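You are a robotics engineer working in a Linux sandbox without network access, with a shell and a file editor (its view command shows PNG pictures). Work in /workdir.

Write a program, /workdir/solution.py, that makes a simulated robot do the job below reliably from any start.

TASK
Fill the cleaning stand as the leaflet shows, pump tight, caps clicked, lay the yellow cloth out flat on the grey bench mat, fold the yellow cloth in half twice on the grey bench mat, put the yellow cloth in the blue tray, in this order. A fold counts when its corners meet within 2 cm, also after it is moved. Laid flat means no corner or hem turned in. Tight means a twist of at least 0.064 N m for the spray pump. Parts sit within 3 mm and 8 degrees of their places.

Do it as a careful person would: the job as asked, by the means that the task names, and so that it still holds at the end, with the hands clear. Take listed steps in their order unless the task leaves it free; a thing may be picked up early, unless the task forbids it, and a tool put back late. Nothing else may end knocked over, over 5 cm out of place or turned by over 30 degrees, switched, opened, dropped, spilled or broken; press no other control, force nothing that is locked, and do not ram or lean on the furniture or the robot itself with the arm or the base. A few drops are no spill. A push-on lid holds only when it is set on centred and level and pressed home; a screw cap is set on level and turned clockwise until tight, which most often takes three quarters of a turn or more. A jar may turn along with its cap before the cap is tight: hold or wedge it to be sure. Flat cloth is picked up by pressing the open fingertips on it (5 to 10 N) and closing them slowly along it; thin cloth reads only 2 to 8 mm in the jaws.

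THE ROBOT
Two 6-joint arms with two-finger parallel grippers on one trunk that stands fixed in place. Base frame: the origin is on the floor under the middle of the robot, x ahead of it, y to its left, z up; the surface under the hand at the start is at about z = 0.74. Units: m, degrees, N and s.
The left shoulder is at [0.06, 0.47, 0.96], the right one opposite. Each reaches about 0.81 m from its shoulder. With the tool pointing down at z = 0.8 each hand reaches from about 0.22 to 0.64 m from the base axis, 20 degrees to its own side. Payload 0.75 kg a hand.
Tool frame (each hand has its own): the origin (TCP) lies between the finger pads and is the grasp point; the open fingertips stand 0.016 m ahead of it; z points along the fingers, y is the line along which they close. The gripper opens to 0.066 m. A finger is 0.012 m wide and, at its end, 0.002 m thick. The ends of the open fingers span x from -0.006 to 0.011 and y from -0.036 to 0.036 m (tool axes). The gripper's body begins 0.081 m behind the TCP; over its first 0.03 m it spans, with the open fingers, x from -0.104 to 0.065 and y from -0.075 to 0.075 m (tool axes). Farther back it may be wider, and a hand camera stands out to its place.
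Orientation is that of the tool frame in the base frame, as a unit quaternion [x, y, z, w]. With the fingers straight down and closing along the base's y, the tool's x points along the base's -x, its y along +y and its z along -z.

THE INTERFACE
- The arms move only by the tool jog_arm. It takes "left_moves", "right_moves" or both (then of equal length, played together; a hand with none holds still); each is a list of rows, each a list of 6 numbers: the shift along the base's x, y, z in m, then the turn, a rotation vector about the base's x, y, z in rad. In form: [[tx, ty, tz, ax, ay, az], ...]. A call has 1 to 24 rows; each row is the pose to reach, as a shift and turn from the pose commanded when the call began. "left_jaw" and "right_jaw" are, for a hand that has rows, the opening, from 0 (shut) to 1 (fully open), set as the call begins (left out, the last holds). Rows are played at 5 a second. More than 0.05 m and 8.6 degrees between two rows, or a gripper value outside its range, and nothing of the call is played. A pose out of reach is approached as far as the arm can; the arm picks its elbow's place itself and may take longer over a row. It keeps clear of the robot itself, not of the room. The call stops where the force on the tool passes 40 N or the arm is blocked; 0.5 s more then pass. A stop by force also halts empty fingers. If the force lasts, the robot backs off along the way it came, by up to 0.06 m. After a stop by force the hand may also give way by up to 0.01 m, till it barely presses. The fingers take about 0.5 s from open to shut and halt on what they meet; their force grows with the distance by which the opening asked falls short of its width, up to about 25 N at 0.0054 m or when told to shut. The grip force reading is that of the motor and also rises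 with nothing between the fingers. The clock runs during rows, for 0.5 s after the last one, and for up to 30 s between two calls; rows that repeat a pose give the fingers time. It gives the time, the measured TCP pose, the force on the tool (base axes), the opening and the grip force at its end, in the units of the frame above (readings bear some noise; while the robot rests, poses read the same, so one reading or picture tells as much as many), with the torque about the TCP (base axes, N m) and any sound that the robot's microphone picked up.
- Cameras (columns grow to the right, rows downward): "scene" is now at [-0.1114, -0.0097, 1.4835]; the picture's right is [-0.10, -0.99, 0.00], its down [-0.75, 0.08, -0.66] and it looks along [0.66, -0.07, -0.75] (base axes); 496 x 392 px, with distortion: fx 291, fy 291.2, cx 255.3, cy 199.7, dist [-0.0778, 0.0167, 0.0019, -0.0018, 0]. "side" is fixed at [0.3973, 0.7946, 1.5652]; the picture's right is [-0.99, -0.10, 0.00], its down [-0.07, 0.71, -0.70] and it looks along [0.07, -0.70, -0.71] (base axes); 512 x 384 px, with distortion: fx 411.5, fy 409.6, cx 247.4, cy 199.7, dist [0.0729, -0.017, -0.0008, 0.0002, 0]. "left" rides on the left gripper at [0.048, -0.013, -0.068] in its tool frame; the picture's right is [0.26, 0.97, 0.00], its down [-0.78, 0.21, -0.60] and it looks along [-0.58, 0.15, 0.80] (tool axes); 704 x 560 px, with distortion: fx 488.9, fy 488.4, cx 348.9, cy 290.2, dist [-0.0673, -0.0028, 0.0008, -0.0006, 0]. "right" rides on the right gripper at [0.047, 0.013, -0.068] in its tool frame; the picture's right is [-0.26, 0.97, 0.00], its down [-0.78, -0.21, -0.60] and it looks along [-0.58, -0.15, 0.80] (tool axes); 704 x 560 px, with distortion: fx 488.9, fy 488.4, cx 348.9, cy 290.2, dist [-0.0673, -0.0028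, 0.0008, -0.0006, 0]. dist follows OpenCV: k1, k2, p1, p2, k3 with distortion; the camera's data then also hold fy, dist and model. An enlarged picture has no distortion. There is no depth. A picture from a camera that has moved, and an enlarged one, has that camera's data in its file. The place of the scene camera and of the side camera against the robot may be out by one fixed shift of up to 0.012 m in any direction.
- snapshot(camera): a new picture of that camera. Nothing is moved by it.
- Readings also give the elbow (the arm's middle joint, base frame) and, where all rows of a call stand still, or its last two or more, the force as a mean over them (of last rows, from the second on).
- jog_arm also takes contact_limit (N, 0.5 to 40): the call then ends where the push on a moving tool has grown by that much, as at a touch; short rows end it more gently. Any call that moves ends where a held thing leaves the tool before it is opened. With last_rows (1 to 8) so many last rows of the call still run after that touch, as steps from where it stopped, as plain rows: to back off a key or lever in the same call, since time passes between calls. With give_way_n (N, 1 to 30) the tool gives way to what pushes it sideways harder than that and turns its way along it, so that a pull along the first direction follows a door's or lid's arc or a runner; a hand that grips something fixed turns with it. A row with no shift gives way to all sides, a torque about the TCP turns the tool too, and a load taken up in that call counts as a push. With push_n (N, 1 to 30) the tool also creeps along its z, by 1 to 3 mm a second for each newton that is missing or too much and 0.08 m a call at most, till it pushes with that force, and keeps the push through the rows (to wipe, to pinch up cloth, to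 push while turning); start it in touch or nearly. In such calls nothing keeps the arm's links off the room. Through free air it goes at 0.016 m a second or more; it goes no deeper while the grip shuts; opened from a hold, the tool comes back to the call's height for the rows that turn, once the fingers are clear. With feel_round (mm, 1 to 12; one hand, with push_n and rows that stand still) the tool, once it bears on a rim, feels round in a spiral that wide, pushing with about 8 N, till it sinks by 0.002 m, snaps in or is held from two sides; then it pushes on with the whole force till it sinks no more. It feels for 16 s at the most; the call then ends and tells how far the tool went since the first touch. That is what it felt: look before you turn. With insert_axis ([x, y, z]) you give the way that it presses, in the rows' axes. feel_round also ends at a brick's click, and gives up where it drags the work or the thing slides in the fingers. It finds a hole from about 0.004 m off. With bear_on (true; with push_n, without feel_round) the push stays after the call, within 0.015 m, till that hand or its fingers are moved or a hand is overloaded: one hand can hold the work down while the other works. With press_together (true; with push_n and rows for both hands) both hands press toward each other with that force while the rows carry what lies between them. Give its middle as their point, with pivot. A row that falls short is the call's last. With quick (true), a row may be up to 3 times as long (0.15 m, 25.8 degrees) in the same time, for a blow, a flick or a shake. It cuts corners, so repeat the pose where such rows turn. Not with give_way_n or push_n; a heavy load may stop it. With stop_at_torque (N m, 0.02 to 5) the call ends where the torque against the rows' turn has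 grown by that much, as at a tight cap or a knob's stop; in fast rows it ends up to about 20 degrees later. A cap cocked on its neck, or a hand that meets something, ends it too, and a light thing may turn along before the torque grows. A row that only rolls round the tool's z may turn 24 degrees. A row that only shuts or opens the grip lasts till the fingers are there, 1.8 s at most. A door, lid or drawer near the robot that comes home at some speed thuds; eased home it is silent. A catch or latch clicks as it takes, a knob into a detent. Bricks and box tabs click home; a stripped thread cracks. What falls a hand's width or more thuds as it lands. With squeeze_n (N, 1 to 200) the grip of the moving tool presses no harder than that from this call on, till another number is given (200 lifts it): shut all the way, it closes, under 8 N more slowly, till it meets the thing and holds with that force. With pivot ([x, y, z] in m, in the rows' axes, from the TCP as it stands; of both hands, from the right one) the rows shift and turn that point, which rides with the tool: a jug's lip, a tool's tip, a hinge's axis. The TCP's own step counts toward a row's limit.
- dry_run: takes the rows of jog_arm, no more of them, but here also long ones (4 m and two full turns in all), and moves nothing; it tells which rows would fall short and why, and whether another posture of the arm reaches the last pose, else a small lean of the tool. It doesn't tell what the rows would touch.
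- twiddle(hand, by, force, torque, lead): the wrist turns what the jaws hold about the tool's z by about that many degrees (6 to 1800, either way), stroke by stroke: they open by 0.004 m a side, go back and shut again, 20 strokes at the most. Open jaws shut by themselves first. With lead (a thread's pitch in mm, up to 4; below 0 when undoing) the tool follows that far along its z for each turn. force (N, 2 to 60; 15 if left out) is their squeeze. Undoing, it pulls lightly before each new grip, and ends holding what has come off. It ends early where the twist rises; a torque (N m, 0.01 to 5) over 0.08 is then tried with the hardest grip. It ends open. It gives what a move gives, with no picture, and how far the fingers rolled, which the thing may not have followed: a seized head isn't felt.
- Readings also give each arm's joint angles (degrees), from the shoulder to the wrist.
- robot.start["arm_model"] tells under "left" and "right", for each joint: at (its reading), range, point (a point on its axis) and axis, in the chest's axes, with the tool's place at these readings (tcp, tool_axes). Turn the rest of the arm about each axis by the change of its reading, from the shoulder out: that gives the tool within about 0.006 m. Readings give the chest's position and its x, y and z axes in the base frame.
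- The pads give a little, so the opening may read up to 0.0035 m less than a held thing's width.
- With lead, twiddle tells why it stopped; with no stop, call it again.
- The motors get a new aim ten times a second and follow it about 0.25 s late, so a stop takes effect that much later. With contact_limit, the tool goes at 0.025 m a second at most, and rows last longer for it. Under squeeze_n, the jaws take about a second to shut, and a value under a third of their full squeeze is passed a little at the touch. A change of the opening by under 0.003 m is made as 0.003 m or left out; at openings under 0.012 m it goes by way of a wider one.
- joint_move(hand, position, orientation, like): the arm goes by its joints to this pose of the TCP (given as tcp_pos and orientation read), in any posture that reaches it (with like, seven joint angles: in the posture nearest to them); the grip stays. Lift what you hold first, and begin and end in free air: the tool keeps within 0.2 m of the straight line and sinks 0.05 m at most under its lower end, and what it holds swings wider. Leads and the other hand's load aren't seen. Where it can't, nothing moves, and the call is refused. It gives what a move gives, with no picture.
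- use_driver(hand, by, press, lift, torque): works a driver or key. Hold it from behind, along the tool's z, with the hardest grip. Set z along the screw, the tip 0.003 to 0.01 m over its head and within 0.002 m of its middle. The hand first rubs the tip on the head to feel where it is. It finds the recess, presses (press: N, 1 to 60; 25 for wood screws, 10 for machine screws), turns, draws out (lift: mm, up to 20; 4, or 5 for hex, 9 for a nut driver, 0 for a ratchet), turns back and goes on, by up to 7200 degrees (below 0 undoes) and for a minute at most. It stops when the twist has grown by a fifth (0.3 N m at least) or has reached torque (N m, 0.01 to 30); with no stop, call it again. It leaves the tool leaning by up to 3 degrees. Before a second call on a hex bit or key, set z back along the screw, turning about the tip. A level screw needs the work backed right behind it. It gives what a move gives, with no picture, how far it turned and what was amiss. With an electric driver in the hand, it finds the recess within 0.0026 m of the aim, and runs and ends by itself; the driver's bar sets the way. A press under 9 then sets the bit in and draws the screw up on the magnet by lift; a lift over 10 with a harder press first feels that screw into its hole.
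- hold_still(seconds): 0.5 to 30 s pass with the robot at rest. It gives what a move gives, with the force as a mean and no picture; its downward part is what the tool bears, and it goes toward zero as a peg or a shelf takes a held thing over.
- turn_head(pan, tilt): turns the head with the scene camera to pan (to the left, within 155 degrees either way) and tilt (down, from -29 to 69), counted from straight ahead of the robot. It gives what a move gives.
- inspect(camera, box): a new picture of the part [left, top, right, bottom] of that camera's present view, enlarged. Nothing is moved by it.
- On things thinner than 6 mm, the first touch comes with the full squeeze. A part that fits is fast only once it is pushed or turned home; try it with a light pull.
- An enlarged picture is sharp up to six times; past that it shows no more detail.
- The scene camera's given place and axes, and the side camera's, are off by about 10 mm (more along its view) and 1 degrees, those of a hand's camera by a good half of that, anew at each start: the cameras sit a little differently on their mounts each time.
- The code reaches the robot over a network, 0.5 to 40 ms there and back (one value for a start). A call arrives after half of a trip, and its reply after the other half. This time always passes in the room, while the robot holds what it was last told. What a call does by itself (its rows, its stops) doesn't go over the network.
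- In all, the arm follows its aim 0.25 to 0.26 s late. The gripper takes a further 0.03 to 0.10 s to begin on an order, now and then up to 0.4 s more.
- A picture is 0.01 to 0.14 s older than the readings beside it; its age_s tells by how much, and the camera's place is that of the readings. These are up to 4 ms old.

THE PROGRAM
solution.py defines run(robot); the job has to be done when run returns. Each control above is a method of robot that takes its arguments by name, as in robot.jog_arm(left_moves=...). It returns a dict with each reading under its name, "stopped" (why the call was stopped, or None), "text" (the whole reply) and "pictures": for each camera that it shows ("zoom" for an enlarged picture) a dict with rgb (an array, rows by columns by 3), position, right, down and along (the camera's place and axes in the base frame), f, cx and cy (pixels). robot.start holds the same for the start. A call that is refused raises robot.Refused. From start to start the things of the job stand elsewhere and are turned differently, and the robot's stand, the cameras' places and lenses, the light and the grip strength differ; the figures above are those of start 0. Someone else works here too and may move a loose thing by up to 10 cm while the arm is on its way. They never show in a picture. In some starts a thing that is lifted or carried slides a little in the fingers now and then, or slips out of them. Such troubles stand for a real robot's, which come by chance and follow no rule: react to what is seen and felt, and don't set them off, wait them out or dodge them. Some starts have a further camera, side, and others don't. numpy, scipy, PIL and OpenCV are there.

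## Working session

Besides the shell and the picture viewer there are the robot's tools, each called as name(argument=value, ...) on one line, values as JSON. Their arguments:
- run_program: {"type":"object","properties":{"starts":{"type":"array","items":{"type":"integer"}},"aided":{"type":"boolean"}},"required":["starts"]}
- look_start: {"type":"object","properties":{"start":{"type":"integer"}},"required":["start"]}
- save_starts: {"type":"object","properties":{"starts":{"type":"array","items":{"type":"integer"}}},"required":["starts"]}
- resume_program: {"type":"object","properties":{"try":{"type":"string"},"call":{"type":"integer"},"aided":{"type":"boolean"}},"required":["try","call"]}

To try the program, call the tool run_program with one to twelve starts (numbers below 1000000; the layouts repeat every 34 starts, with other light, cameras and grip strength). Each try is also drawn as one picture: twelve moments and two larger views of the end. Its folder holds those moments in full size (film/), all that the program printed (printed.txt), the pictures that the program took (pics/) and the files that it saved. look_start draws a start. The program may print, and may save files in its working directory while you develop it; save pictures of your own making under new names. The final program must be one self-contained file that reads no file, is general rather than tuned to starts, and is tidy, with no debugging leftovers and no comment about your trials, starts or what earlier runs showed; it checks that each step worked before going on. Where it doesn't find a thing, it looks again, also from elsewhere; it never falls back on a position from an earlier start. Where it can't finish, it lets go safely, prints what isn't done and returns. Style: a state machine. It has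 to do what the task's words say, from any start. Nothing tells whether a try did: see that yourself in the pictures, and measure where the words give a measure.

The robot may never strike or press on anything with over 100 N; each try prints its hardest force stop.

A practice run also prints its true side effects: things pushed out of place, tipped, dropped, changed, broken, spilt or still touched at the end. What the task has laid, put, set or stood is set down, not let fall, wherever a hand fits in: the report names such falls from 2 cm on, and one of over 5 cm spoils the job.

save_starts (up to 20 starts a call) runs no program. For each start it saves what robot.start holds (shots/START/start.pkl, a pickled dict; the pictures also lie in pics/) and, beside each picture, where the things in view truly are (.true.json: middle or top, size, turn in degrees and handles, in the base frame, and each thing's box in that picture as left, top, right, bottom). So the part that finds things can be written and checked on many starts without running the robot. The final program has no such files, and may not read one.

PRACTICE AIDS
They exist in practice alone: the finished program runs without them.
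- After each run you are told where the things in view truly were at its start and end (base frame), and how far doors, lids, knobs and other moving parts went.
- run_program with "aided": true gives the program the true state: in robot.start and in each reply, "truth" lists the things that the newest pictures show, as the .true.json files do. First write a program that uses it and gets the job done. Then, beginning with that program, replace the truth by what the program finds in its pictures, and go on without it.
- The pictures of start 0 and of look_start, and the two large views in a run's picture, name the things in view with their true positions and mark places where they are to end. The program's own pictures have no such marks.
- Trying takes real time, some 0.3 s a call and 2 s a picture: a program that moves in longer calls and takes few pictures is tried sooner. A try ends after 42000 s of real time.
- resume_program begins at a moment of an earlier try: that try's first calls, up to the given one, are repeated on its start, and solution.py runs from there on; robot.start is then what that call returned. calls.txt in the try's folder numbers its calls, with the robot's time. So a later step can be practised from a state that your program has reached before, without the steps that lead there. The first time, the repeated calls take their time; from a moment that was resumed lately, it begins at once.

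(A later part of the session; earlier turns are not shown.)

```bash
cd /workdir; cat parts/p70_plan.py parts/p72_mover.py
```

```text
# ---------------------------------------------------------------- planning grips and routes

HOVER = Pose([0.018, 0, -0.06], np.eye(3))
PICKING_GAPS, LEAVING_GAPS = (0.02, 0.008), (0.009,)
LEAST_ROOM, GOOD_ROOM = 0.0005, 0.012


def posture_cost(hand, pose):
    """How awkward the arm's posture is, counted like degrees of lean."""
    q = inverse(hand, pose) / DEG
    return abs(q[5]) / 20 + abs(q[3]) / 8 + max(0, 36 - q[2]) * 0.7 + max(0, q[4] - 105)


def pulled_in(hand, pose):
    """The pose, brought toward the shoulder if the arm falls short of it."""
    inward = unit((SHOULDER[hand] - pose.p) * [1, 1, 0])
    for shift in np.arange(0, 0.15, 0.005):
        if inverse(hand, pose.shifted(inward * shift))[2] > 20 * DEG:
            break
    return pose.shifted(inward * shift)


class Stance:
    """A tool pose round a part, with the gap that the open fingers leave, and what it costs."""

    def __init__(self, cost, tool=None, gap=0.0):
        self.cost, self.tool, self.gap = cost, tool, gap


class Transfer:
    """A way to take a part from one pose to another."""

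    def __init__(self, cost, hand, grip, pick, place):
        self.cost, self.hand, self.grip, self.pick, self.place = cost + pick.cost + place.cost, hand, grip, pick, place


def grips_between(name, start, end, mounting):
    """The grips, with their costs, that may serve to take a part from one pose to the other."""
    part, upright = PARTS[name], [abs(pose.R[2, 2]) > 0.7 for pose in (start, end)]
    if all(upright):
        leans = [(abs(lean) * (1 if lean >= 0 else 1.5), lean) for lean in range(-40, 41, 5)]
    elif any(upright):
        leans = [(abs(size - 46) + 12 * (lean > 0), lean) for size in range(38, 71, 8) for lean in (-size, size)]
    else:
        leans = [(abs(size - 90), lean) for size in (66, 90, 110) for lean in (-size, size)]
    grips = []
    for k, (height, ahead) in enumerate(part.grips[:1 if mounting else None]):
        if not all(upright):
            ahead = max(ahead, 0.018 - part.shape.radius_at(height))
        grips += [(cost + 15 * k, Grip(name, lean * DEG, height, ahead)) for cost, lean in leans]
    return sorted(grips, key=lambda pair: pair[0])


class Planner:
    """Finds grips and routes that the arms can reach and that keep clear of the things."""

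    def __init__(self, bench):
        self.bench = bench

    def stance(self, hand, grip, pose, gaps, rise, worst=np.inf, base=None):
        """The best stance round the axis of a part at that pose, which has to go up or down by rise there."""
        if abs(pose.R[2, 2]) > 0.7:
            rolls = [(0, roll) for roll in np.arange(0, 360, 12) * DEG]
        else:
            upward = bearing(pose.R.T @ UP * np.sign(-grip.held.R[2, 0]))
            rolls = [(abs(off) * 0.7, upward + off * DEG) for off in (-30, -15, 0, 15, 30)]
        tools = [(cost, pose * Pose(np.zeros(3), rot_z(roll)) * grip.held.inverse()) for cost, roll in rolls]
        tools = [(cost + posture_cost(hand, tool), tool) for cost, tool in tools if tool.R[2, 2] < -0.3 and all(
            within_reach(hand, near) for near in (tool, tool.shifted(UP * rise), tool * HOVER))]
        best, ignore = Stance(worst), [grip.name, base]
        for (cost, tool), gap in itertools.product(sorted(tools, key=lambda pair: pair[0]), gaps):
            cost += (gaps[0] - gap) / MM
            if cost < best.cost:
                room = GOOD_ROOM
                for near in (tool, tool.toward(tool * HOVER, 0.4), tool * HOVER, tool.shifted(UP * rise)):
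                    room = room if room < LEAST_ROOM else min(room, self.bench.arm_room(hand, near, grip.opening(gap), ignore))
                cost += 30 * (1 - room / GOOD_ROOM) + 40 * (room < 0.003)
                if room >= LEAST_ROOM and cost < best.cost:
                    best = Stance(cost, tool, gap)
        return best

    def transfer(self, name, start, end, rise, worst=np.inf):
        """The best single transfer of a part between two poses, or None; it has a rise where it is mounted."""
        best, base = None, MOUNTS[name][0] if rise and MOUNTS[name][0] in PARTS else None
        for (cost, grip), hand in itertools.product(grips_between(name, start, end, rise > 0), HANDS):
            limit = (best.cost if best else worst) - cost
            if limit > 0:
                place = self.stance(hand, grip, end, LEAVING_GAPS, rise + 0.025, limit, base)
                pick = place.tool and self.stance(hand, grip, start, PICKING_GAPS, 0.03, limit - place.cost)
                if pick and pick.tool:
                    best = Transfer(cost, hand, grip, pick, place)
        return best

    def free_places(self, name):
        """Poses in which a part may rest on a roomy spot that both hands reach, the nearest to the stand first."""
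        bench, rest = self.bench, PARTS[name].rests[0 if name != "dust brush" else 1]
        cells = CELLS[::8, ::8][ndimage.binary_erosion(bench.mat & (bench.heap == 0), iterations=10)[::8, ::8]]
        cells = cells[(bench.room(cells + UP * 0.02, [name]) > 0.055) & (cells[:, 0] > 0.27)]
        far = np.max([length((cells - SHOULDER[hand])[:, :2]) for hand in HANDS], 0)
        spots = cells[np.argsort(far + 0.3 * length(cells - bench.things["stand"].pose.p))]
        return [Pose(spot, rot_z(yaw)) * rest.pose for spot in spots[:40:4] for yaw in rest.yaws[::4]]

    def relay(self, name, start, end, rise):
        """The first of two transfers by way of a free spot on the mat, or None."""
        best = None
        for count, between in enumerate(self.free_places(name)):
            second = self.transfer(name, between, end, rise, best.cost if best else np.inf)
            first = second and self.transfer(name, start, between, 0, best.cost - second.cost if best else np.inf)
            if first:
                first.cost += second.cost
                best = first
            if best and best.cost < 70 + count and count >= 8:
                break
        return best

    def route(self, hand, start, goal, width, load=None, step=0.04):
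        """Poses that go up as far as is needed, across, and down to the goal; load is the grip on a part."""
        cargo = load.held.world(load.part.skin) if load else np.zeros((0, 3))
        ignore, lowest = [load.name] if load else [], np.r_[cargo, finger_skin(width)]

        def room(pose):
            own = self.bench.arm_room(hand, pose, width, ignore)
            return min(own, self.bench.room(pose.world(cargo), ignore).min(), pose.world(cargo)[:, 2].min() - TABLE) if load else own

        at_ends = [min(room(pose), 0.016) - 0.003 for pose in (start, goal)]
        for level in np.arange(0.02, 0.3, 0.02):
            tops = [pulled_in(hand, pose.shifted(UP * max(0, TABLE + level - pose.world(lowest)[:, 2].min())))
                    for pose in (start, goal)]
            if any(room(pose) < least for end, top, least in zip((start, goal), tops, at_ends)
                   for pose in straight(hand, end, top, 0.015)):
                continue
            for way in (straight, by_joints):
                probes = way(hand, *tops, 0.015)
                if all(within_reach(hand, pose, 10 * DEG) for pose in probes) and all(
                        room(pose) > min(0.016, *(least + 0.4 * length(pose.p - end.p) for end, least in zip((start, goal), at_ends)))
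                        for pose in probes):
                    legs = [straight(hand, start, tops[0], 0.03), way(hand, *tops, step), straight(hand, tops[1], goal, 0.03)]
                    return [leg for leg, (a, b) in zip(legs, ((start, tops[0]), tops, (tops[1], goal)))
                            if leg is legs[1] or length(a.p - b.p) > 0.002]
        raise Trouble(f"the {hand} hand finds no clear route")


class Mover:
    """Takes the hands through free air."""

    def __init__(self, bench):
        self.bench, self.cell, self.planner = bench, bench.cell, Planner(bench)

    def travel(self, goals, width=None, load=None):
        """Go to a pose for each hand, on a clear route; load is the grip on a part that comes along."""
        arms, paths = self.cell.arms, {}
        for hand, goal in goals.items():
            legs = self.planner.route(hand, arms[hand].pose, goal, max(arms[hand].width, width or 0), load)
            paths[hand] = [pose for leg in legs for pose in leg + leg[-1:]][:-1]
        self.cell.follow(paths, None if width is None else dict.fromkeys(goals, width))
        for hand, goal in goals.items():
            if length(arms[hand].pose.p - goal.p) > 0.009:
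                self.cell.anchor(hand, goal)
            if length(arms[hand].pose.p - goal.p) > 0.014:
                raise Trouble(f"the {hand} hand falls short")

    def park(self, hands=HANDS):
        away = {hand: PARKED[hand] for hand in hands if length(self.cell.arms[hand].pose.p - PARKED[hand].p) > 0.03}
        if away:
            self.travel(away)

    def withdraw(self, hand):
        """Open the fingers and take the hand up and away, from wherever it has come to a stop."""
        arm = self.cell.arms[hand]
        if length(arm.pose.p - PARKED[hand].p) > 0.03:
            if arm.width < 0.055:
                self.cell.grip({hand: arm.width + 0.012}, 2, squeeze_n=200)
            back = arm.pose * HOVER
            rise = UP * max(0, TABLE + 0.15 - arm.pose.p[2])
            high = pulled_in(hand, back.shifted(rise + 0.03 * unit(at_height(PARKED[hand].p - back.p, 0))))
            self.cell.play({hand: arm.aims_along(straight(hand, arm.pose, back, 0.012) + straight(hand, back, high, 0.025))})
            self.cell.anchor(hand, high)
            try:
                self.park([hand])
            except Trouble:
                self.cell.anchor(hand, PARKED[hand])
```

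```bash
cd /workdir; cat parts/p75_stand.py
```

```text
# ---------------------------------------------------------------- filling the stand

CLICK_FORCES = range(9, 76, 6)
COLLAR_GRIP, COLLAR_SQUEEZE = (0.0645, 0.014, 0.002), 16
STROKE_STEP, TURN_BETWEEN_LOOKS = 8 * DEG, 300 * DEG
THREAD_TRAVEL, BOTTLE_PLAY = 0.0035, 0.006
TIGHT_TWIST, STUCK_STROKES = 0.14, 2  # the twist as the wrist reads it, with its own friction
NUDGES = np.array([[0, 0, 0]] * 3 + [[1, 1, 0], [-1, -1, 0], [1, -1, 0], [-1, 1, 0]]) * 1.4 * MM


class Fitter(Mover):
    """Picks the parts up and mounts them."""

    def __init__(self, bench):
        super().__init__(bench)
        self.hand, self.load, self.origin = "left", None, None
        self.wedge, self.thread_started, self.stuck = 9, False, 0.0

    @property
    def arm(self):
        return self.cell.arms[self.hand]

    def use(self, hand):
        self.park(set(HANDS) - {hand})
        self.hand = hand

    def glide(self, *legs):
        """Go straight from pose to pose; each leg is a pose and the length of the rows that lead to it."""
        starts = [self.arm.pose] + [pose for pose, _ in legs]
        self.cell.follow({self.hand: [pose for start, (end, step) in zip(starts, legs)
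                                      for pose in straight(self.hand, start, end, step)]})

    def plan(self, name):
        """The next transfer of a part, and whether it leads to the part's seat."""
        start, end = self.bench.things[name].pose, Pose(self.bench.seat(name).p, np.eye(3))
        direct = self.planner.transfer(name, start, end, entry_of(name))
        if direct and direct.cost < 90:
            return direct, True
        relay = self.planner.relay(name, start, end, entry_of(name))
        if not direct and not relay:
            raise Trouble(f"no grip on the {name} is within reach")
        return (relay, False) if relay and (not direct or relay.cost < direct.cost) else (direct, True)

    def hover_over(self, grip, tool, gap):
        """Go near a part with open fingers, and look whether and exactly where it is; returns the tool pose to suit."""
        name = grip.name
        thing = self.bench.things[name]
        before = thing.pose
        self.travel({self.hand: tool * HOVER}, grip.opening(gap))
        views, others = [self.cell.view(self.hand)], self.bench.others(name)
        found, seated = Thing(thing.shape, before), self.bench.is_by_seat(name)
        edges = fit_edges(found, views, wobble(1.5 * MM, 1.5 * MM, 2 * DEG), others) if seated else home_in(found, views, others)
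        if seated and edges < 0.55:
            found, edges = self.bench.on_seat(name, self.bench.seat(name), views)
        note("  hover", name, edges, before.offset_to(found.pose)[:3] * 1e3)
        if edges < (0.35 if seated else 0.52):
            self.bench.forget(name)
            raise Trouble(f"the {name} is not where it was")
        thing.pose = found.pose
        tool = (found.pose * before.inverse() * tool if is_lying(thing)
                else tool.shifted(found.point(grip.height) - before.world(UP * grip.height)))
        self.check_room(name, tool, -0.002)
        return tool

    def check_room(self, name, tool, least):
        base = [MOUNTS[name][0]] if MOUNTS[name][0] in PARTS else []
        if self.bench.arm_room(self.hand, tool, self.arm.width, [name] + base) < least:
            raise Trouble(f"the {name} needs another grip")

    def reach_round(self, grip, tool):
        """Bring the open fingers round a part."""
        self.glide((tool.toward(tool * HOVER, 0.25), 0.025), (tool, 0.008))
        note("  at", self.arm.pose.offset_to(tool)[:3] * 1e3)
        if length(self.arm.pose.p - tool.p) > 0.007:
            raise Trouble(f"the fingers did not get round the {grip.name}")

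    def close_on(self, grip, squeeze):
        opening = self.arm.width
        self.cell.grip({self.hand: 0}, 2, squeeze_n=squeeze)
        note("  width", self.arm.width * 1e3, grip.width * 1e3)
        if not 0.65 * grip.width < self.arm.width < grip.width + 0.004:
            self.let_go(opening)
            raise Trouble(f"the fingers did not close on the {grip.name}")

    def pick(self, transfer):
        grip = transfer.grip
        self.use(transfer.hand)
        self.reach_round(grip, self.hover_over(grip, transfer.pick.tool, transfer.pick.gap))
        self.close_on(grip, grip.part.squeeze)
        part = self.bench.things.pop(grip.name)
        axis = self.arm.pose.R.T @ part.pose.R[:, 2] * [1, 0, 1]
        middle = self.arm.pose.local(part.point(grip.height)) * [1, 0, 1]
        grip.held = Pose(middle - unit(axis) * grip.height, turn_between(grip.held.R[:, 2], axis) @ grip.held.R)
        self.load, self.origin = grip, part.pose
        self.glide((self.arm.pose.shifted(UP * 0.03), 0.012))
        self.check_hold()

    def check_hold(self):
        grip = self.load
        if self.arm.width < grip.width * 0.4:
            self.load = None
            raise Trouble(f"the {grip.name} has slipped out of the fingers")

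    def carry(self, goal):
        self.travel({self.hand: goal}, load=self.load)
        self.check_hold()

    def let_go(self, width):
        """Open the fingers and draw them back."""
        self.cell.grip({self.hand: width}, squeeze_n=200)
        self.load = None
        clear = self.arm.pose * HOVER
        self.glide((self.arm.pose.toward(clear, 0.3), 0.01), (clear, 0.025))
        if not self.arm.anchored:
            self.cell.anchor(self.hand, clear)

    def set_down(self, tool, place):
        """Put the load down at a place on the bench, with the tool about at that pose."""
        grip = self.load
        self.carry(tool.shifted(UP * 0.028))
        self.refit_load([self.cell.view(self.hand)])
        self.glide((self.tool_for(place).shifted(-UP * 0.002), 0.007))
        self.let_go(grip.opening(0.012))
        self.bench.things[grip.name] = Thing(grip.part.shape, place)
        if home_in(self.bench.things[grip.name], [self.cell.view(self.hand)], self.bench.others(grip.name)) < 0.45:
            self.bench.forget(grip.name)
            raise Trouble(f"the {grip.name} did not stay where it was put")

    def put_back(self):
        """Put the load down where it was taken, or else on a free spot; if that has failed before, right below the hand."""
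        grip, origin, self.origin = self.load, self.origin, None
        for place in [origin] + self.planner.free_places(grip.name) if origin else []:
            stance = self.planner.stance(self.hand, grip, place, LEAVING_GAPS, 0.03)
            if stance.tool:
                return self.set_down(stance.tool, place)
        drop = (self.arm.pose * grip.held).world(grip.part.skin)[:, 2].min() - TABLE
        path = straight(self.hand, self.arm.pose, self.arm.pose.shifted(-UP * drop), 0.007)
        self.cell.play({self.hand: self.arm.aims_along(path)}, contact_limit=20)
        self.let_go(grip.opening(0.012))

    def tool_for(self, place):
        """The tool pose, turned as little as may be, that holds the load's axis on that of the place."""
        held, tool = self.load.held, self.arm.pose
        R = turn_between(tool.R @ held.R[:, 2], place.R[:, 2]) @ tool.R
        return Pose(place.p - R @ held.p, R)

    def refit_load(self, views):
        """Find how the part sits in the fingers now."""
        grip, held, tool, others = self.load, self.load.held, self.arm.pose, self.bench.others()
        thing, pivot = Thing(grip.part.held_shape, tool * held), tool.R @ held.R[:, 2] * grip.height
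        x, y, z = tool.R.T
        freedom = twists([x * 1.5 * MM, y * 0.5 * MM, z * 1.5 * MM], [y * 2.5 * DEG, x * 0.7 * DEG, z * 0.7 * DEG], pivot)
        edges = fit_edges(thing, views, freedom, others)
        if edges < 0.6:
            other = Thing(thing.shape, tool * held)
            for step in (2.0, 1.0):
                steps = np.arange(-6, 7)[:, None] * step
                take_best(other, views, grid_of(twists(steps * x * MM), twists(steps * z * MM),
                                                twists(turns=steps * y * 2 * DEG, about=pivot)), others, step * MM)
            edges, thing = max((edges, thing), (fit_edges(other, views, freedom, others) - 0.03, other), key=lambda pair: pair[0])
        note("  in hand", edges, (tool.inverse() * thing.pose).p * 1e3 - held.p * 1e3,
             angle_between(thing.pose.R[:, 2], tool.R @ held.R[:, 2]) / DEG)
        if edges > 0.42:
            grip.held = tool.inverse() * thing.pose

    def range_load(self, hand_view, head_view):
        """The hand's camera tells poorly how far off the load's foot is; the head's camera may tell it better."""
        tool, others = self.arm.pose, self.bench.others()
        first, second = (Thing(self.load.part.held_shape, tool * self.load.held) for _ in range(2))
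        ray = unit(first.pose.p - hand_view.pose.p)
        side = unit(np.cross(ray, first.pose.p - head_view.pose.p))
        steps = np.arange(-5, 6)[:, None] * MM
        take_best(second, [head_view], grid_of(twists(steps * 0.8 * ray), twists(steps * 0.5 * side)), others)
        shares = [fit_edges(thing, [head_view], twists([ray * slack, side * slack / 2]), others, (1.2, 0.9))
                  for thing, slack in ((first, 0.1 * MM), (second, 1.5 * MM))]
        note("  ranged", np.round(shares, 2), (second.pose.p - first.pose.p) * 1e3)
        if shares[1] > max(0.55, shares[0] + 0.12):
            self.load.held = tool.inverse() * second.pose

    def sight_seat(self):
        """Look at the held part and its seat together; returns the seat as the hand's camera has it."""
        bench, name = self.bench, self.load.name
        base_name = MOUNTS[name][0]
        base = bench.things[base_name]
        rim = seat_of(name, base).p + UP * entry_of(name)
        views = [self.cell.view(self.hand), self.cell.view("scene", rim + UP * 0.02, 0.07)]
        others = bench.others(base_name) + [Thing(PARTS[name].shape, self.arm.pose * self.load.held)]
        if base_name != "stand":
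            note("  base", fit_edges(base, views, wobble(0.7 * MM, 0.5 * MM, 1 * DEG), others))
        near = Thing(base.shape, base.pose)
        near_edges = fit_edges(near, views[:1], twists(np.diag([1.5, 1.5, 0.5]) * MM), others)
        far = Thing(base.shape, near.pose)
        far_edges = fit_edges(far, views[1:], twists(views[1].pose.R.T[:2] * 2 * MM), others)
        note("  sight", near_edges, far_edges, (near.pose.p - base.pose.p) * 1e3, (far.pose.p - near.pose.p) * 1e3)
        if base_name == "stand" and max(near_edges, far_edges) < 0.4:
            raise Trouble("the stand is not where it was")
        views[1].pose = views[1].pose.shifted(near.pose.p - far.pose.p)
        self.refit_load(views)
        self.range_load(*views)
        return seat_of(name, near)

    def insert(self):
        """Lower the load into its seat; where it lands on the rim, lift it, look and try again."""
        entry = entry_of(self.load.name)
        caught = max(entry - 0.0065, 0.003)
        self.cell.heard = ""
        for nudge in NUDGES:
            seat = self.sight_seat()
            goal = self.tool_for(Pose(seat.p + nudge, np.eye(3)))
            self.check_room(self.load.name, goal, -0.005)
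            self.glide((goal.shifted(UP * (entry + 0.006)), 0.008), (goal.shifted(UP * caught), 0.004))
            note("  caught", goal.shifted(UP * caught).offset_to(self.arm.pose)[:3] * 1e3)
            if self.arm.pose.p[2] < goal.p[2] + caught + 0.0015:
                self.glide((goal.shifted(-UP * 0.0015), 0.005))
                note("  in", goal.offset_to(self.arm.pose)[:3] * 1e3)
                if self.arm.pose.p[2] < goal.p[2] + 0.006:
                    return seat
            self.glide((goal.shifted(UP * (entry + 0.014)), 0.008))
            self.check_hold()
        raise Trouble(f"the {self.load.name} does not go into its place")

    def press_home(self, name):
        """Press on the cap with the shut fingertips, harder and harder, till it clicks; returns whether it did."""
        cap, R = self.bench.things[name], self.arm.pose.R
        tips = np.concatenate(finger_pieces(0)[:2]) @ R.T
        weights = np.exp((tips[:, 2].min() - tips[:, 2]) / (0.7 * MM))
        touch = Pose(cap.point(cap.shape.height) - weights @ tips / weights.sum(), R)
        self.travel({self.hand: touch.shifted(UP * 0.025)}, 0)
        self.cell.heard = ""
        self.glide((touch.shifted(UP * 0.008), 0.008), (touch.shifted(-UP * 0.001), 0.003))
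        rest = self.arm.aim
        for force in CLICK_FORCES:
            if "snap" not in self.cell.heard and self.arm.anchored and self.arm.force[2] < 33:
                self.cell.play({self.hand: [rest + self.arm.pushing(-UP * force)] * 2})
                note("  press", force, (self.arm.pose.p - touch.p) * 1e3, self.arm.force)
        self.glide((self.arm.pose.shifted(UP * 0.02), 0.008))
        self.let_go(0.04)
        return "snap" in self.cell.heard

    def check_mount(self, name, seat):
        """Look whether the part sits in its place; if it leans or stands proud there, note how."""
        thing, edges = self.bench.on_seat(name, seat, [self.cell.view(self.hand)])
        note("  mounted", name, edges, (thing.pose.p - seat.p) * 1e3, angle_between(thing.pose.R[:, 2], UP) / DEG)
        if edges < 0.4:
            self.bench.forget(name)
            raise Trouble(f"the {name} is not in its place")
        self.bench.things[name] = thing
        if not sits_right(name, thing, seat):
            self.bench.mounted.discard(name)
            raise Trouble(f"the {name} does not sit right")
        if name in HOLES:
            thing.pose.p[2] = seat.p[2]
        self.bench.mounted.add(name)

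    def screwing_stroke(self):
        """A grip on the pump's collar from above, and the longest clockwise run of tool poses that is clear."""
        pump, best = self.bench.things["spray pump"], (0, None, None)
        for lean, bend in itertools.product((0, 8, 16, 24), (24, 16)):
            handicap = lean / 2 + 24 - bend
            if best[0] + handicap < 30:
                grip = Grip("spray pump", lean * DEG, *COLLAR_GRIP)
                tools = [Pose(pump.point(grip.height) - UP * grip.height, rot_z(-yaw)) * grip.held.inverse()
                         for yaw in np.arange(0, 2 * np.pi, STROKE_STEP)]
                clear = [all(within_reach("left", pose, bend * DEG) and self.bench.arm_room(
                    "left", pose, grip.opening(0.014), ["spray pump", "spray bottle"]) > 0.003
                    for pose in (tool, tool * HOVER)) for tool in tools]
                for fits, run in itertools.groupby(zip(clear * 2, tools * 2), key=lambda pair: pair[0]):
                    run = [tool for _, tool in run]
                    if fits and len(run) > 7 and (len(run) - handicap > best[0] or not best[1]):
                        best = len(run) - handicap, grip, run
        if not best[1]:
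            raise Trouble("the hand has no room to turn the pump")
        return best[1:]

    def wedging(self, aim):
        """How the wrist has to be led aside for one finger to jam the bottle in its hole."""
        side = unit(at_height(forward(self.hand, aim).R[:, 1], 0))
        wrist = jacobian(self.hand, aim)[:3, 3:5]
        lead = np.linalg.lstsq(wrist, side * BOTTLE_PLAY, rcond=None)[0] + COMPLIANCE[3:5] * (self.wedge * side @ wrist)
        return np.r_[0, 0, 0, lead, 0]

    def twist(self, tools):
        """Turn the held pump through these poses till it sticks; returns how many it went through.

        To start the thread, the pump is pressed down, and at first not wedged.
        """
        arm, starting, done, stiff, free = self.arm, not self.thread_started, 0, 0, False
        plain = np.array(arm.aims_along([tool.shifted(-UP * 0.002 * starting) for tool in tools]))
        plain += arm.pushing(-UP * 4) * starting
        aims = [aim + self.wedging(aim) * (ramp(k, 6, 12) if starting else 1) for k, aim in enumerate(plain)]
        self.thread_started = True
        while done < len(aims) and stiff < 2:
            rows = aims[done:done + (2 if stiff else 3 if self.stuck else 5)]
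            stopped = self.cell.play({self.hand: rows})
            if stopped or arm.width < 0.018:
                self.wedge *= 0.75 if stopped and "force" in stopped else 1
                self.stuck += stiff - 0.5 * (free and stiff)
                raise Trouble("the pump has slipped in the fingers")
            done += len(rows)
            twist = -arm.torque @ forward(self.hand, arm.q).R[:, 2]
            note("  twisted", done, "%.2f" % twist, tools[done - 1].offset_to(arm.pose)[:3] * 1e3, arm.force, arm.width)
            probe("twist")
            stiff = stiff + 1 if twist > TIGHT_TWIST else 0
            free = free or done > 3 and not stiff
        self.stuck = max(self.stuck + (stiff == 2) - 0.5 * free, 0)
        self.cell.play({self.hand: [plain[done - 1]]})
        return done

    def tighten(self):
        """Screw the pump on till stroke after stroke sticks, or it is time to look at it; returns whether they did.

        A stroke that sticks only after some way counts half: the pump may just have come home, or the bottle has turned along.
        """
        self.use("left")
        grip, tools = self.screwing_stroke()
        first = self.hover_over(grip, tools[0], 0.014)
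        tools = [tool.shifted(first.p - tools[0].p) for tool in tools]
        turned = 0
        while True:
            self.reach_round(grip, tools[0])
            self.close_on(grip, COLLAR_SQUEEZE)
            done = self.twist(tools)
            turned += done * STROKE_STEP
            if self.stuck >= STUCK_STROKES or turned > TURN_BETWEEN_LOOKS * (1 + self.stuck):
                self.let_go(grip.opening(0.014))
                return self.stuck >= STUCK_STROKES
            self.cell.grip({self.hand: grip.opening(0.014)})
            self.cell.follow({self.hand: [tool.toward(tool * HOVER, 0.2) for tool in tools[done - 1::-1]]})

    def screwed_down(self):
        """How far the pump has gone down the bottle's neck."""
        seat = self.bench.seat("spray pump")
        self.check_mount("spray pump", seat)
        return seat.p[2] - self.bench.things["spray pump"].pose.p[2]
```

```bash
cd /workdir; cat parts/p90_job.py parts/p80_outline.py
```

```text
# ---------------------------------------------------------------- the state machine

STEPS = [("mount", "spray bottle"), ("mount", "spray pump"), ("tighten", "spray pump"), ("mount", "blue cap"),
         ("click", "blue cap"), ("mount", "dust brush"), ("mount", "swab tube"), ("mount", "green cap"),
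         ("click", "green cap"), ("mount", "dust blower")]
CLOTH_STEPS = ["lay the cloth out flat", "fold the cloth", "fold the cloth again", "put the cloth in the tray"]
MOST_TRIES = {"survey": 3, "mount": 7, "tighten": 14, "click": 3, "spread": 24, "fold": 10, "stow": 5, "recover": 40}


def folds_shown(outline):
    """How many neat folds the cloth has by its outline, or None if it has no neat shape."""
    quad = outline.quad()
    sides, fill = sides_of(quad), outline.area / area_of(quad)
    note("  SHAPE", sides * 1e3, length(quad[:2] - quad[2:]) * 1e3, "fill %.3f area %.3f" % (fill, outline.area / 0.09),
         [round(c.quality, 1) for c in outline.corners])
    short, long = sides[::2], sides[1::2]
    square = all(corner_near([outline], point, unit(quad.mean(0) - point), 0.012, 0.5) is not None for point in quad)
    if square and outline.area > 0.93 * CLOTH_SIDE ** 2 and sides.min() > 0.281 and sides.max() < 0.32:
        return 0
    if fill > 0.9 and long.min() > 0.27 and long.max() < 0.325 and short.min() > 0.12 and short.max() < 0.175:
        return 1
    if fill > 0.88 and sides.min() > 0.115 and sides.max() < 0.185:
        return 2
    return None


class Job:
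    """Each state does one thing, checks it and returns the next state; any trouble leads to recover."""

    def __init__(self, robot):
        self.cell = Cell(robot)
        self.bench = Bench(self.cell)
        self.fitter, self.folder = Fitter(self.bench), Folder(self.bench)
        self.tries, self.fastened = Counter(), set()
        self.name, self.transfer, self.outline = None, None, None
        self.folds_made, self.cloth_done = 0, 0
        self.resume = self.survey

    def run(self):
        state = self.survey
        while state:
            try:
                note("STATE", state.__name__, self.name)
                state = state()
            except Trouble as trouble:
                note(f"Trouble in {state.__name__}: {trouble}.")
                state = self.recover if self.may_try("recover") else self.finish

    def may_try(self, action, name=None):
        self.tries[action, name] += 1
        return self.tries[action, name] <= MOST_TRIES[action]

    def is_done(self, action, name):
        return name in (self.bench.mounted if action == "mount" else self.fastened)

    def survey(self):
        if not self.may_try("survey"):
            return self.finish
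        for hand in HANDS:
            self.cell.anchor(hand, PARKED[hand])
        self.bench.survey()
        probe("survey")
        self.resume = self.choose
        return self.choose

    def choose(self):
        """The first step at the stand that is still to be done and may still be tried."""
        self.fastened &= self.bench.mounted
        for action, name in STEPS:
            base = MOUNTS[name][0] if action == "mount" else name
            if not self.is_done(action, name) and base in self.bench.mounted | {"stand"} and self.may_try(action, name):
                self.name = name
                return {"mount": self.fetch, "tighten": self.tighten, "click": self.click}[action]
        self.resume = self.judge_cloth
        return self.judge_cloth

    def fetch(self):
        """Pick the part up; if that hand cannot mount it so, put it where it can be taken better."""
        fitter, bench = self.fitter, self.bench
        if self.name not in bench.things:
            self.search()
        self.transfer, direct = fitter.plan(self.name)
        between = self.transfer.place.tool * self.transfer.grip.held
        fitter.pick(self.transfer)
        if direct:
            return self.mount
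        fitter.set_down(self.transfer.place.tool, between)
        return self.choose

    def search(self):
        """Look for a missing part with the hands' cameras, over another stretch of the mat each time."""
        self.fitter.park()
        stretch = (0.2, 0.45, 0.1, 0.65)[self.tries["mount", self.name] % 4]
        self.bench.refresh(self.bench.look_round(self.bench.mat_point(0.26, stretch)))
        if self.name not in self.bench.things:
            raise Trouble(f"the {self.name} is not in sight")

    def mount(self):
        fitter, name = self.fitter, self.name
        fitter.carry(self.transfer.place.tool.shifted(UP * (entry_of(name) + 0.025)))
        seat = fitter.insert()
        fitter.let_go(self.transfer.grip.opening(0.009))
        fitter.check_mount(name, seat)
        probe("mounted", name)
        if name.endswith("cap") and "snap" in self.cell.heard:
            self.fastened.add(name)
        return self.choose

    def tighten(self):
        fitter = self.fitter
        stuck, down = fitter.tighten(), fitter.screwed_down()
        note("  screwed", stuck, down * 1e3)
        probe("mounted", self.name)
        if stuck and down > THREAD_TRAVEL:
            self.fastened.add(self.name)
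        elif stuck:
            fitter.stuck = 1.0
        return self.choose

    def click(self):
        fitter, name = self.fitter, self.name
        clicked = fitter.press_home(name)
        fitter.check_mount(name, self.bench.seat(name))
        probe("mounted", name)
        if clicked:
            self.fastened.add(name)
        return self.choose

    def judge_cloth(self):
        """Look how far the cloth has got; only folds that were made from the flat count."""
        self.outline = self.folder.look(2 ** self.folds_made)
        probe("judge")
        folds = folds_shown(self.outline)
        overhangs = not cell_values(self.bench.mat, self.outline.points + AHEAD * 0.012).all()
        if folds is None or folds > self.folds_made or folds == 0 and overhangs and self.tries["spread", None] < 10:
            self.cloth_done = self.folds_made = 0
            return self.spread if self.may_try("spread") else self.finish
        self.cloth_done = folds + 1
        if folds < 2:
            return self.fold if self.may_try("fold") else self.finish
        if np.abs(self.bench.things["tray"].pose.local(self.outline.points)[:, :2]).max() < 0.107:
            self.cloth_done = len(CLOTH_STEPS)
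            return self.finish
        return self.stow if self.may_try("stow") else self.finish

    def spread(self):
        if self.bench.things["tray"].distance(self.outline.points).min() < 0.02:
            self.bench.find_again("tray")
        self.folder.open_up(self.outline, boldness=min(0.15 * (self.tries["spread", None] - 1), 1.0))
        return self.judge_cloth

    def fold(self):
        """Make the next fold; a cloth that lies where it cannot be folded is laid out anew."""
        folder, quad = self.folder, self.outline.quad()
        try:
            plan = (folder.plan_first_fold if self.cloth_done == 1 else folder.plan_second_fold)(quad)
        except Trouble as trouble:
            note("  no plan", trouble)
            return self.spread
        self.folds_made = self.cloth_done
        folder.fold(quad, *plan)
        return self.judge_cloth

    def stow(self):
        self.bench.find_again("tray")
        self.folder.stow(self.outline)
        return self.judge_cloth

    def let_go_safely(self):
        self.folder.put_down()
        if self.fitter.load:
            self.fitter.put_back()
        for hand in HANDS:
            self.fitter.withdraw(hand)

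    def recover(self):
        """Empty the hands, take them out of the way, and look where things are now."""
        self.let_go_safely()
        if self.resume == self.choose:
            self.bench.refresh()
        return self.resume

    def finish(self):
        try:
            self.let_go_safely()
        except Trouble as trouble:
            note(f"The hands are not clear: {trouble}.")
        left = [f"{action} the {name}" for action, name in STEPS if not self.is_done(action, name)]
        left += CLOTH_STEPS[self.cloth_done:]
        note("Not done: " + ", ".join(left) + "." if left else "The job is done.")


def run(robot):
    Job(robot).run()
# ---------------------------------------------------------------- seeing the cloth

CLOTH_SIDE, LAYER = 0.30, 0.004
HEM_FOOT, LAYER_RISE = 0.002, 0.0058  # the height of the lowest hem's lower edge, and what each layer adds to the top
OUTLINE_STEP = 0.002


def cloth_mask(view):
    """The pixels of the largest yellow patch."""
    redness, blueness, bright = np.moveaxis(tones(view), -1, 0)
    yellow = (blueness < -0.4) & (redness > -0.15) & (redness < 0.1 - 0.22 * blueness) & (bright > -1.8)
    yellow = cv2.morphologyEx(yellow.astype(np.uint8), cv2.MORPH_OPEN, np.ones((3, 3)))
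    count, labels, stats, _ = cv2.connectedComponentsWithStats(yellow)
    if count < 2 or stats[1:, cv2.CC_STAT_AREA].max() < 300:
        raise Trouble("the cloth is not in sight")
    return ndimage.binary_fill_holes(labels == 1 + stats[1:, cv2.CC_STAT_AREA].argmax())


class Corner:
    """A corner of the cloth's outline: where it is, the ways along its two edges, and how like a sewn corner it is."""

    def __init__(self, points, shown, index):
        self.index, self.place = index, points[index]
        near, far = (points.take(index + np.array([steps, -steps]), 0, mode="wrap") for steps in (5, 22))
        self.edges = unit(far - near)
        self.inward = unit(np.cross(UP, self.edges[0] - self.edges[1]))
        tip_angle, angle = angle_between(*(near - self.place)), angle_between(*(far - self.place))
        self.quality = ramp(tip_angle, 140 * DEG, 100 * DEG) * ramp(angle, 135 * DEG, 100 * DEG)
        self.sharpness = ramp(angle, 80 * DEG, 50 * DEG)
        self.quality *= shown.take(index + np.arange(-10, 11), mode="wrap").all()


class Outline:
    """The cloth's outline, anticlockwise, as one picture shows it if the cloth lies so many layers high."""

    def __init__(self, view, layers=1):
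        self.view, self.mask = view, cloth_mask(view)
        contours = cv2.findContours(self.mask.astype(np.uint8), cv2.RETR_EXTERNAL, cv2.CHAIN_APPROX_NONE)[0]
        pixels = ndimage.gaussian_filter1d(max(contours, key=len)[:, 0].astype(float), 1.2, 0, mode="wrap")
        foot = view.on_level(pixels, TABLE + HEM_FOOT)
        pixels, foot = (own[::int(np.sign(area_of(foot)))] for own in (pixels, foot))
        slope = (outward_normals(foot, 6) * (foot - view.pose.p)).sum(1) / (view.pose.p[2] - TABLE)
        points = view.on_level(pixels, TABLE + HEM_FOOT + ramp(slope, -0.1, 0.1) * (layers * LAYER_RISE - HEM_FOOT))
        run = np.r_[0, np.cumsum(length(np.diff(points[:, :2], axis=0)))]
        self.points = np.array([np.interp(np.arange(0, run[-1], OUTLINE_STEP), run, axis) for axis in points.T]).T
        self.shown = view.shows(view.project(self.points), 3)
        self.points[:, 2] = TABLE + layers * LAYER
        self.layers, self.area, self.normals = layers, area_of(self.points), outward_normals(self.points, 3)
        bend = sum(self.bends(steps) for steps in (4, 8, 14)) / 3
        peaks = np.flatnonzero((bend == ndimage.maximum_filter1d(bend, 25, mode="wrap")) & (bend > 35 * DEG))
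        self.corners = [Corner(self.points, self.shown, index) for index in peaks]

    def bends(self, steps):
        """How far the outline turns left at each point, taken over so many steps either way."""
        before, after = self.points - np.roll(self.points, steps, 0), np.roll(self.points, -steps, 0) - self.points
        return np.arctan2(np.cross(before, after)[:, 2], (before * after).sum(1))

    def run_between(self, first, second):
        """The length of the outline from one corner on to the other."""
        return (second.index - first.index) % len(self.points) * OUTLINE_STEP

    def quad(self):
        """The four outermost points: near left, near right, far right, far left."""
        skew = cv2.minAreaRect(self.points[:, :2].astype(np.float32))[2]
        skew = ((skew + 45) % 90 - 45) * DEG
        return np.array([self.points[(self.points @ heading(skew + way * DEG)).argmax()] for way in (135, 225, 315, 45)])

    def hem_offset(self, corner, outward, along, reach, extent):
        """How far outside a corner its outermost hem runs, and how far along that way it first shows; or None."""
        off, run = (self.points - corner) @ outward, (self.points - corner) @ along
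        on_hem = self.shown & (self.normals @ outward > 0.85) & (np.abs(off) < reach) & (-reach < run) & (run < extent)
        first = run[on_hem].min(initial=extent)
        on_hem &= run < first + 0.01 + 0.01 * self.layers
        return (np.quantile(off[on_hem], 0.8), max(first, 0)) if on_hem.sum() >= 4 else None

    def height_on_ray(self, eye, point):
        """Where the ray from another eye to a point of the table first meets this picture's cloth, from below; or None."""
        ray = point + np.outer(np.arange(0, 0.07, 0.002), (eye - point) / (eye - point)[2])
        pixels = self.view.project(ray)
        meets = self.view.pick(self.mask, pixels) & self.view.shows(pixels)
        return ray[meets.argmax()] if meets.any() else None


def corner_near(outlines, place, inward, reach, least_quality=0.15):
    """Where the outlines have a corner that opens that way, within reach of the place; or None."""
    found = [corner.place for outline in outlines for corner in outline.corners
             if corner.quality > least_quality and length(corner.place - place) < reach and corner.inward @ inward > 0.8]
    return np.mean(found, 0) if found else None


def square_corners(outlines, guesses, inwards, reach, extent):
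    """Square corners where the outlines show their hems, and how many hems do; hidden corners go along with the others."""
    own = np.eye(len(guesses))
    ties = np.kron(np.r_[0.01 * own, 0.12 * np.diff(own, axis=0)], np.eye(2))
    corners, hems = guesses, []
    for span in (reach, min(reach, 0.012)):
        hems = []
        for k, outline, side in itertools.product(range(len(own)), outlines, (-1, 1)):
            outward, along = rot_z(side * 135 * DEG) @ inwards[k], rot_z(side * 45 * DEG) @ inwards[k]
            hem = outline.hem_offset(corners[k], outward, along, span, extent + span - 0.012)
            if hem:
                hems.append(np.r_[np.kron(own[k], outward[:2]), hem[0]] / (1 + hem[1] / 0.02))
        rows = np.array([*np.pad(ties, [(0, 0), (0, 1)]), *hems])
        shifts = np.linalg.lstsq(rows[:, :-1], rows[:, -1], rcond=None)[0]
        corners = corners + np.pad(shifts.reshape(-1, 2), [(0, 0), (0, 1)])
    return corners, len(hems)


def sides_of(quad):
    """The lengths of the near, right, far and left side."""
    return length(np.roll(quad, -1, 0) - quad)


def area_of(points):
    """The area inside a closed line; below zero where it runs clockwise."""
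    return np.cross(points, np.roll(points, -1, 0))[:, 2].sum() / 2


def outward_normals(points, steps):
    return unit(np.cross(np.roll(points, -steps, 0) - np.roll(points, steps, 0), UP))
```

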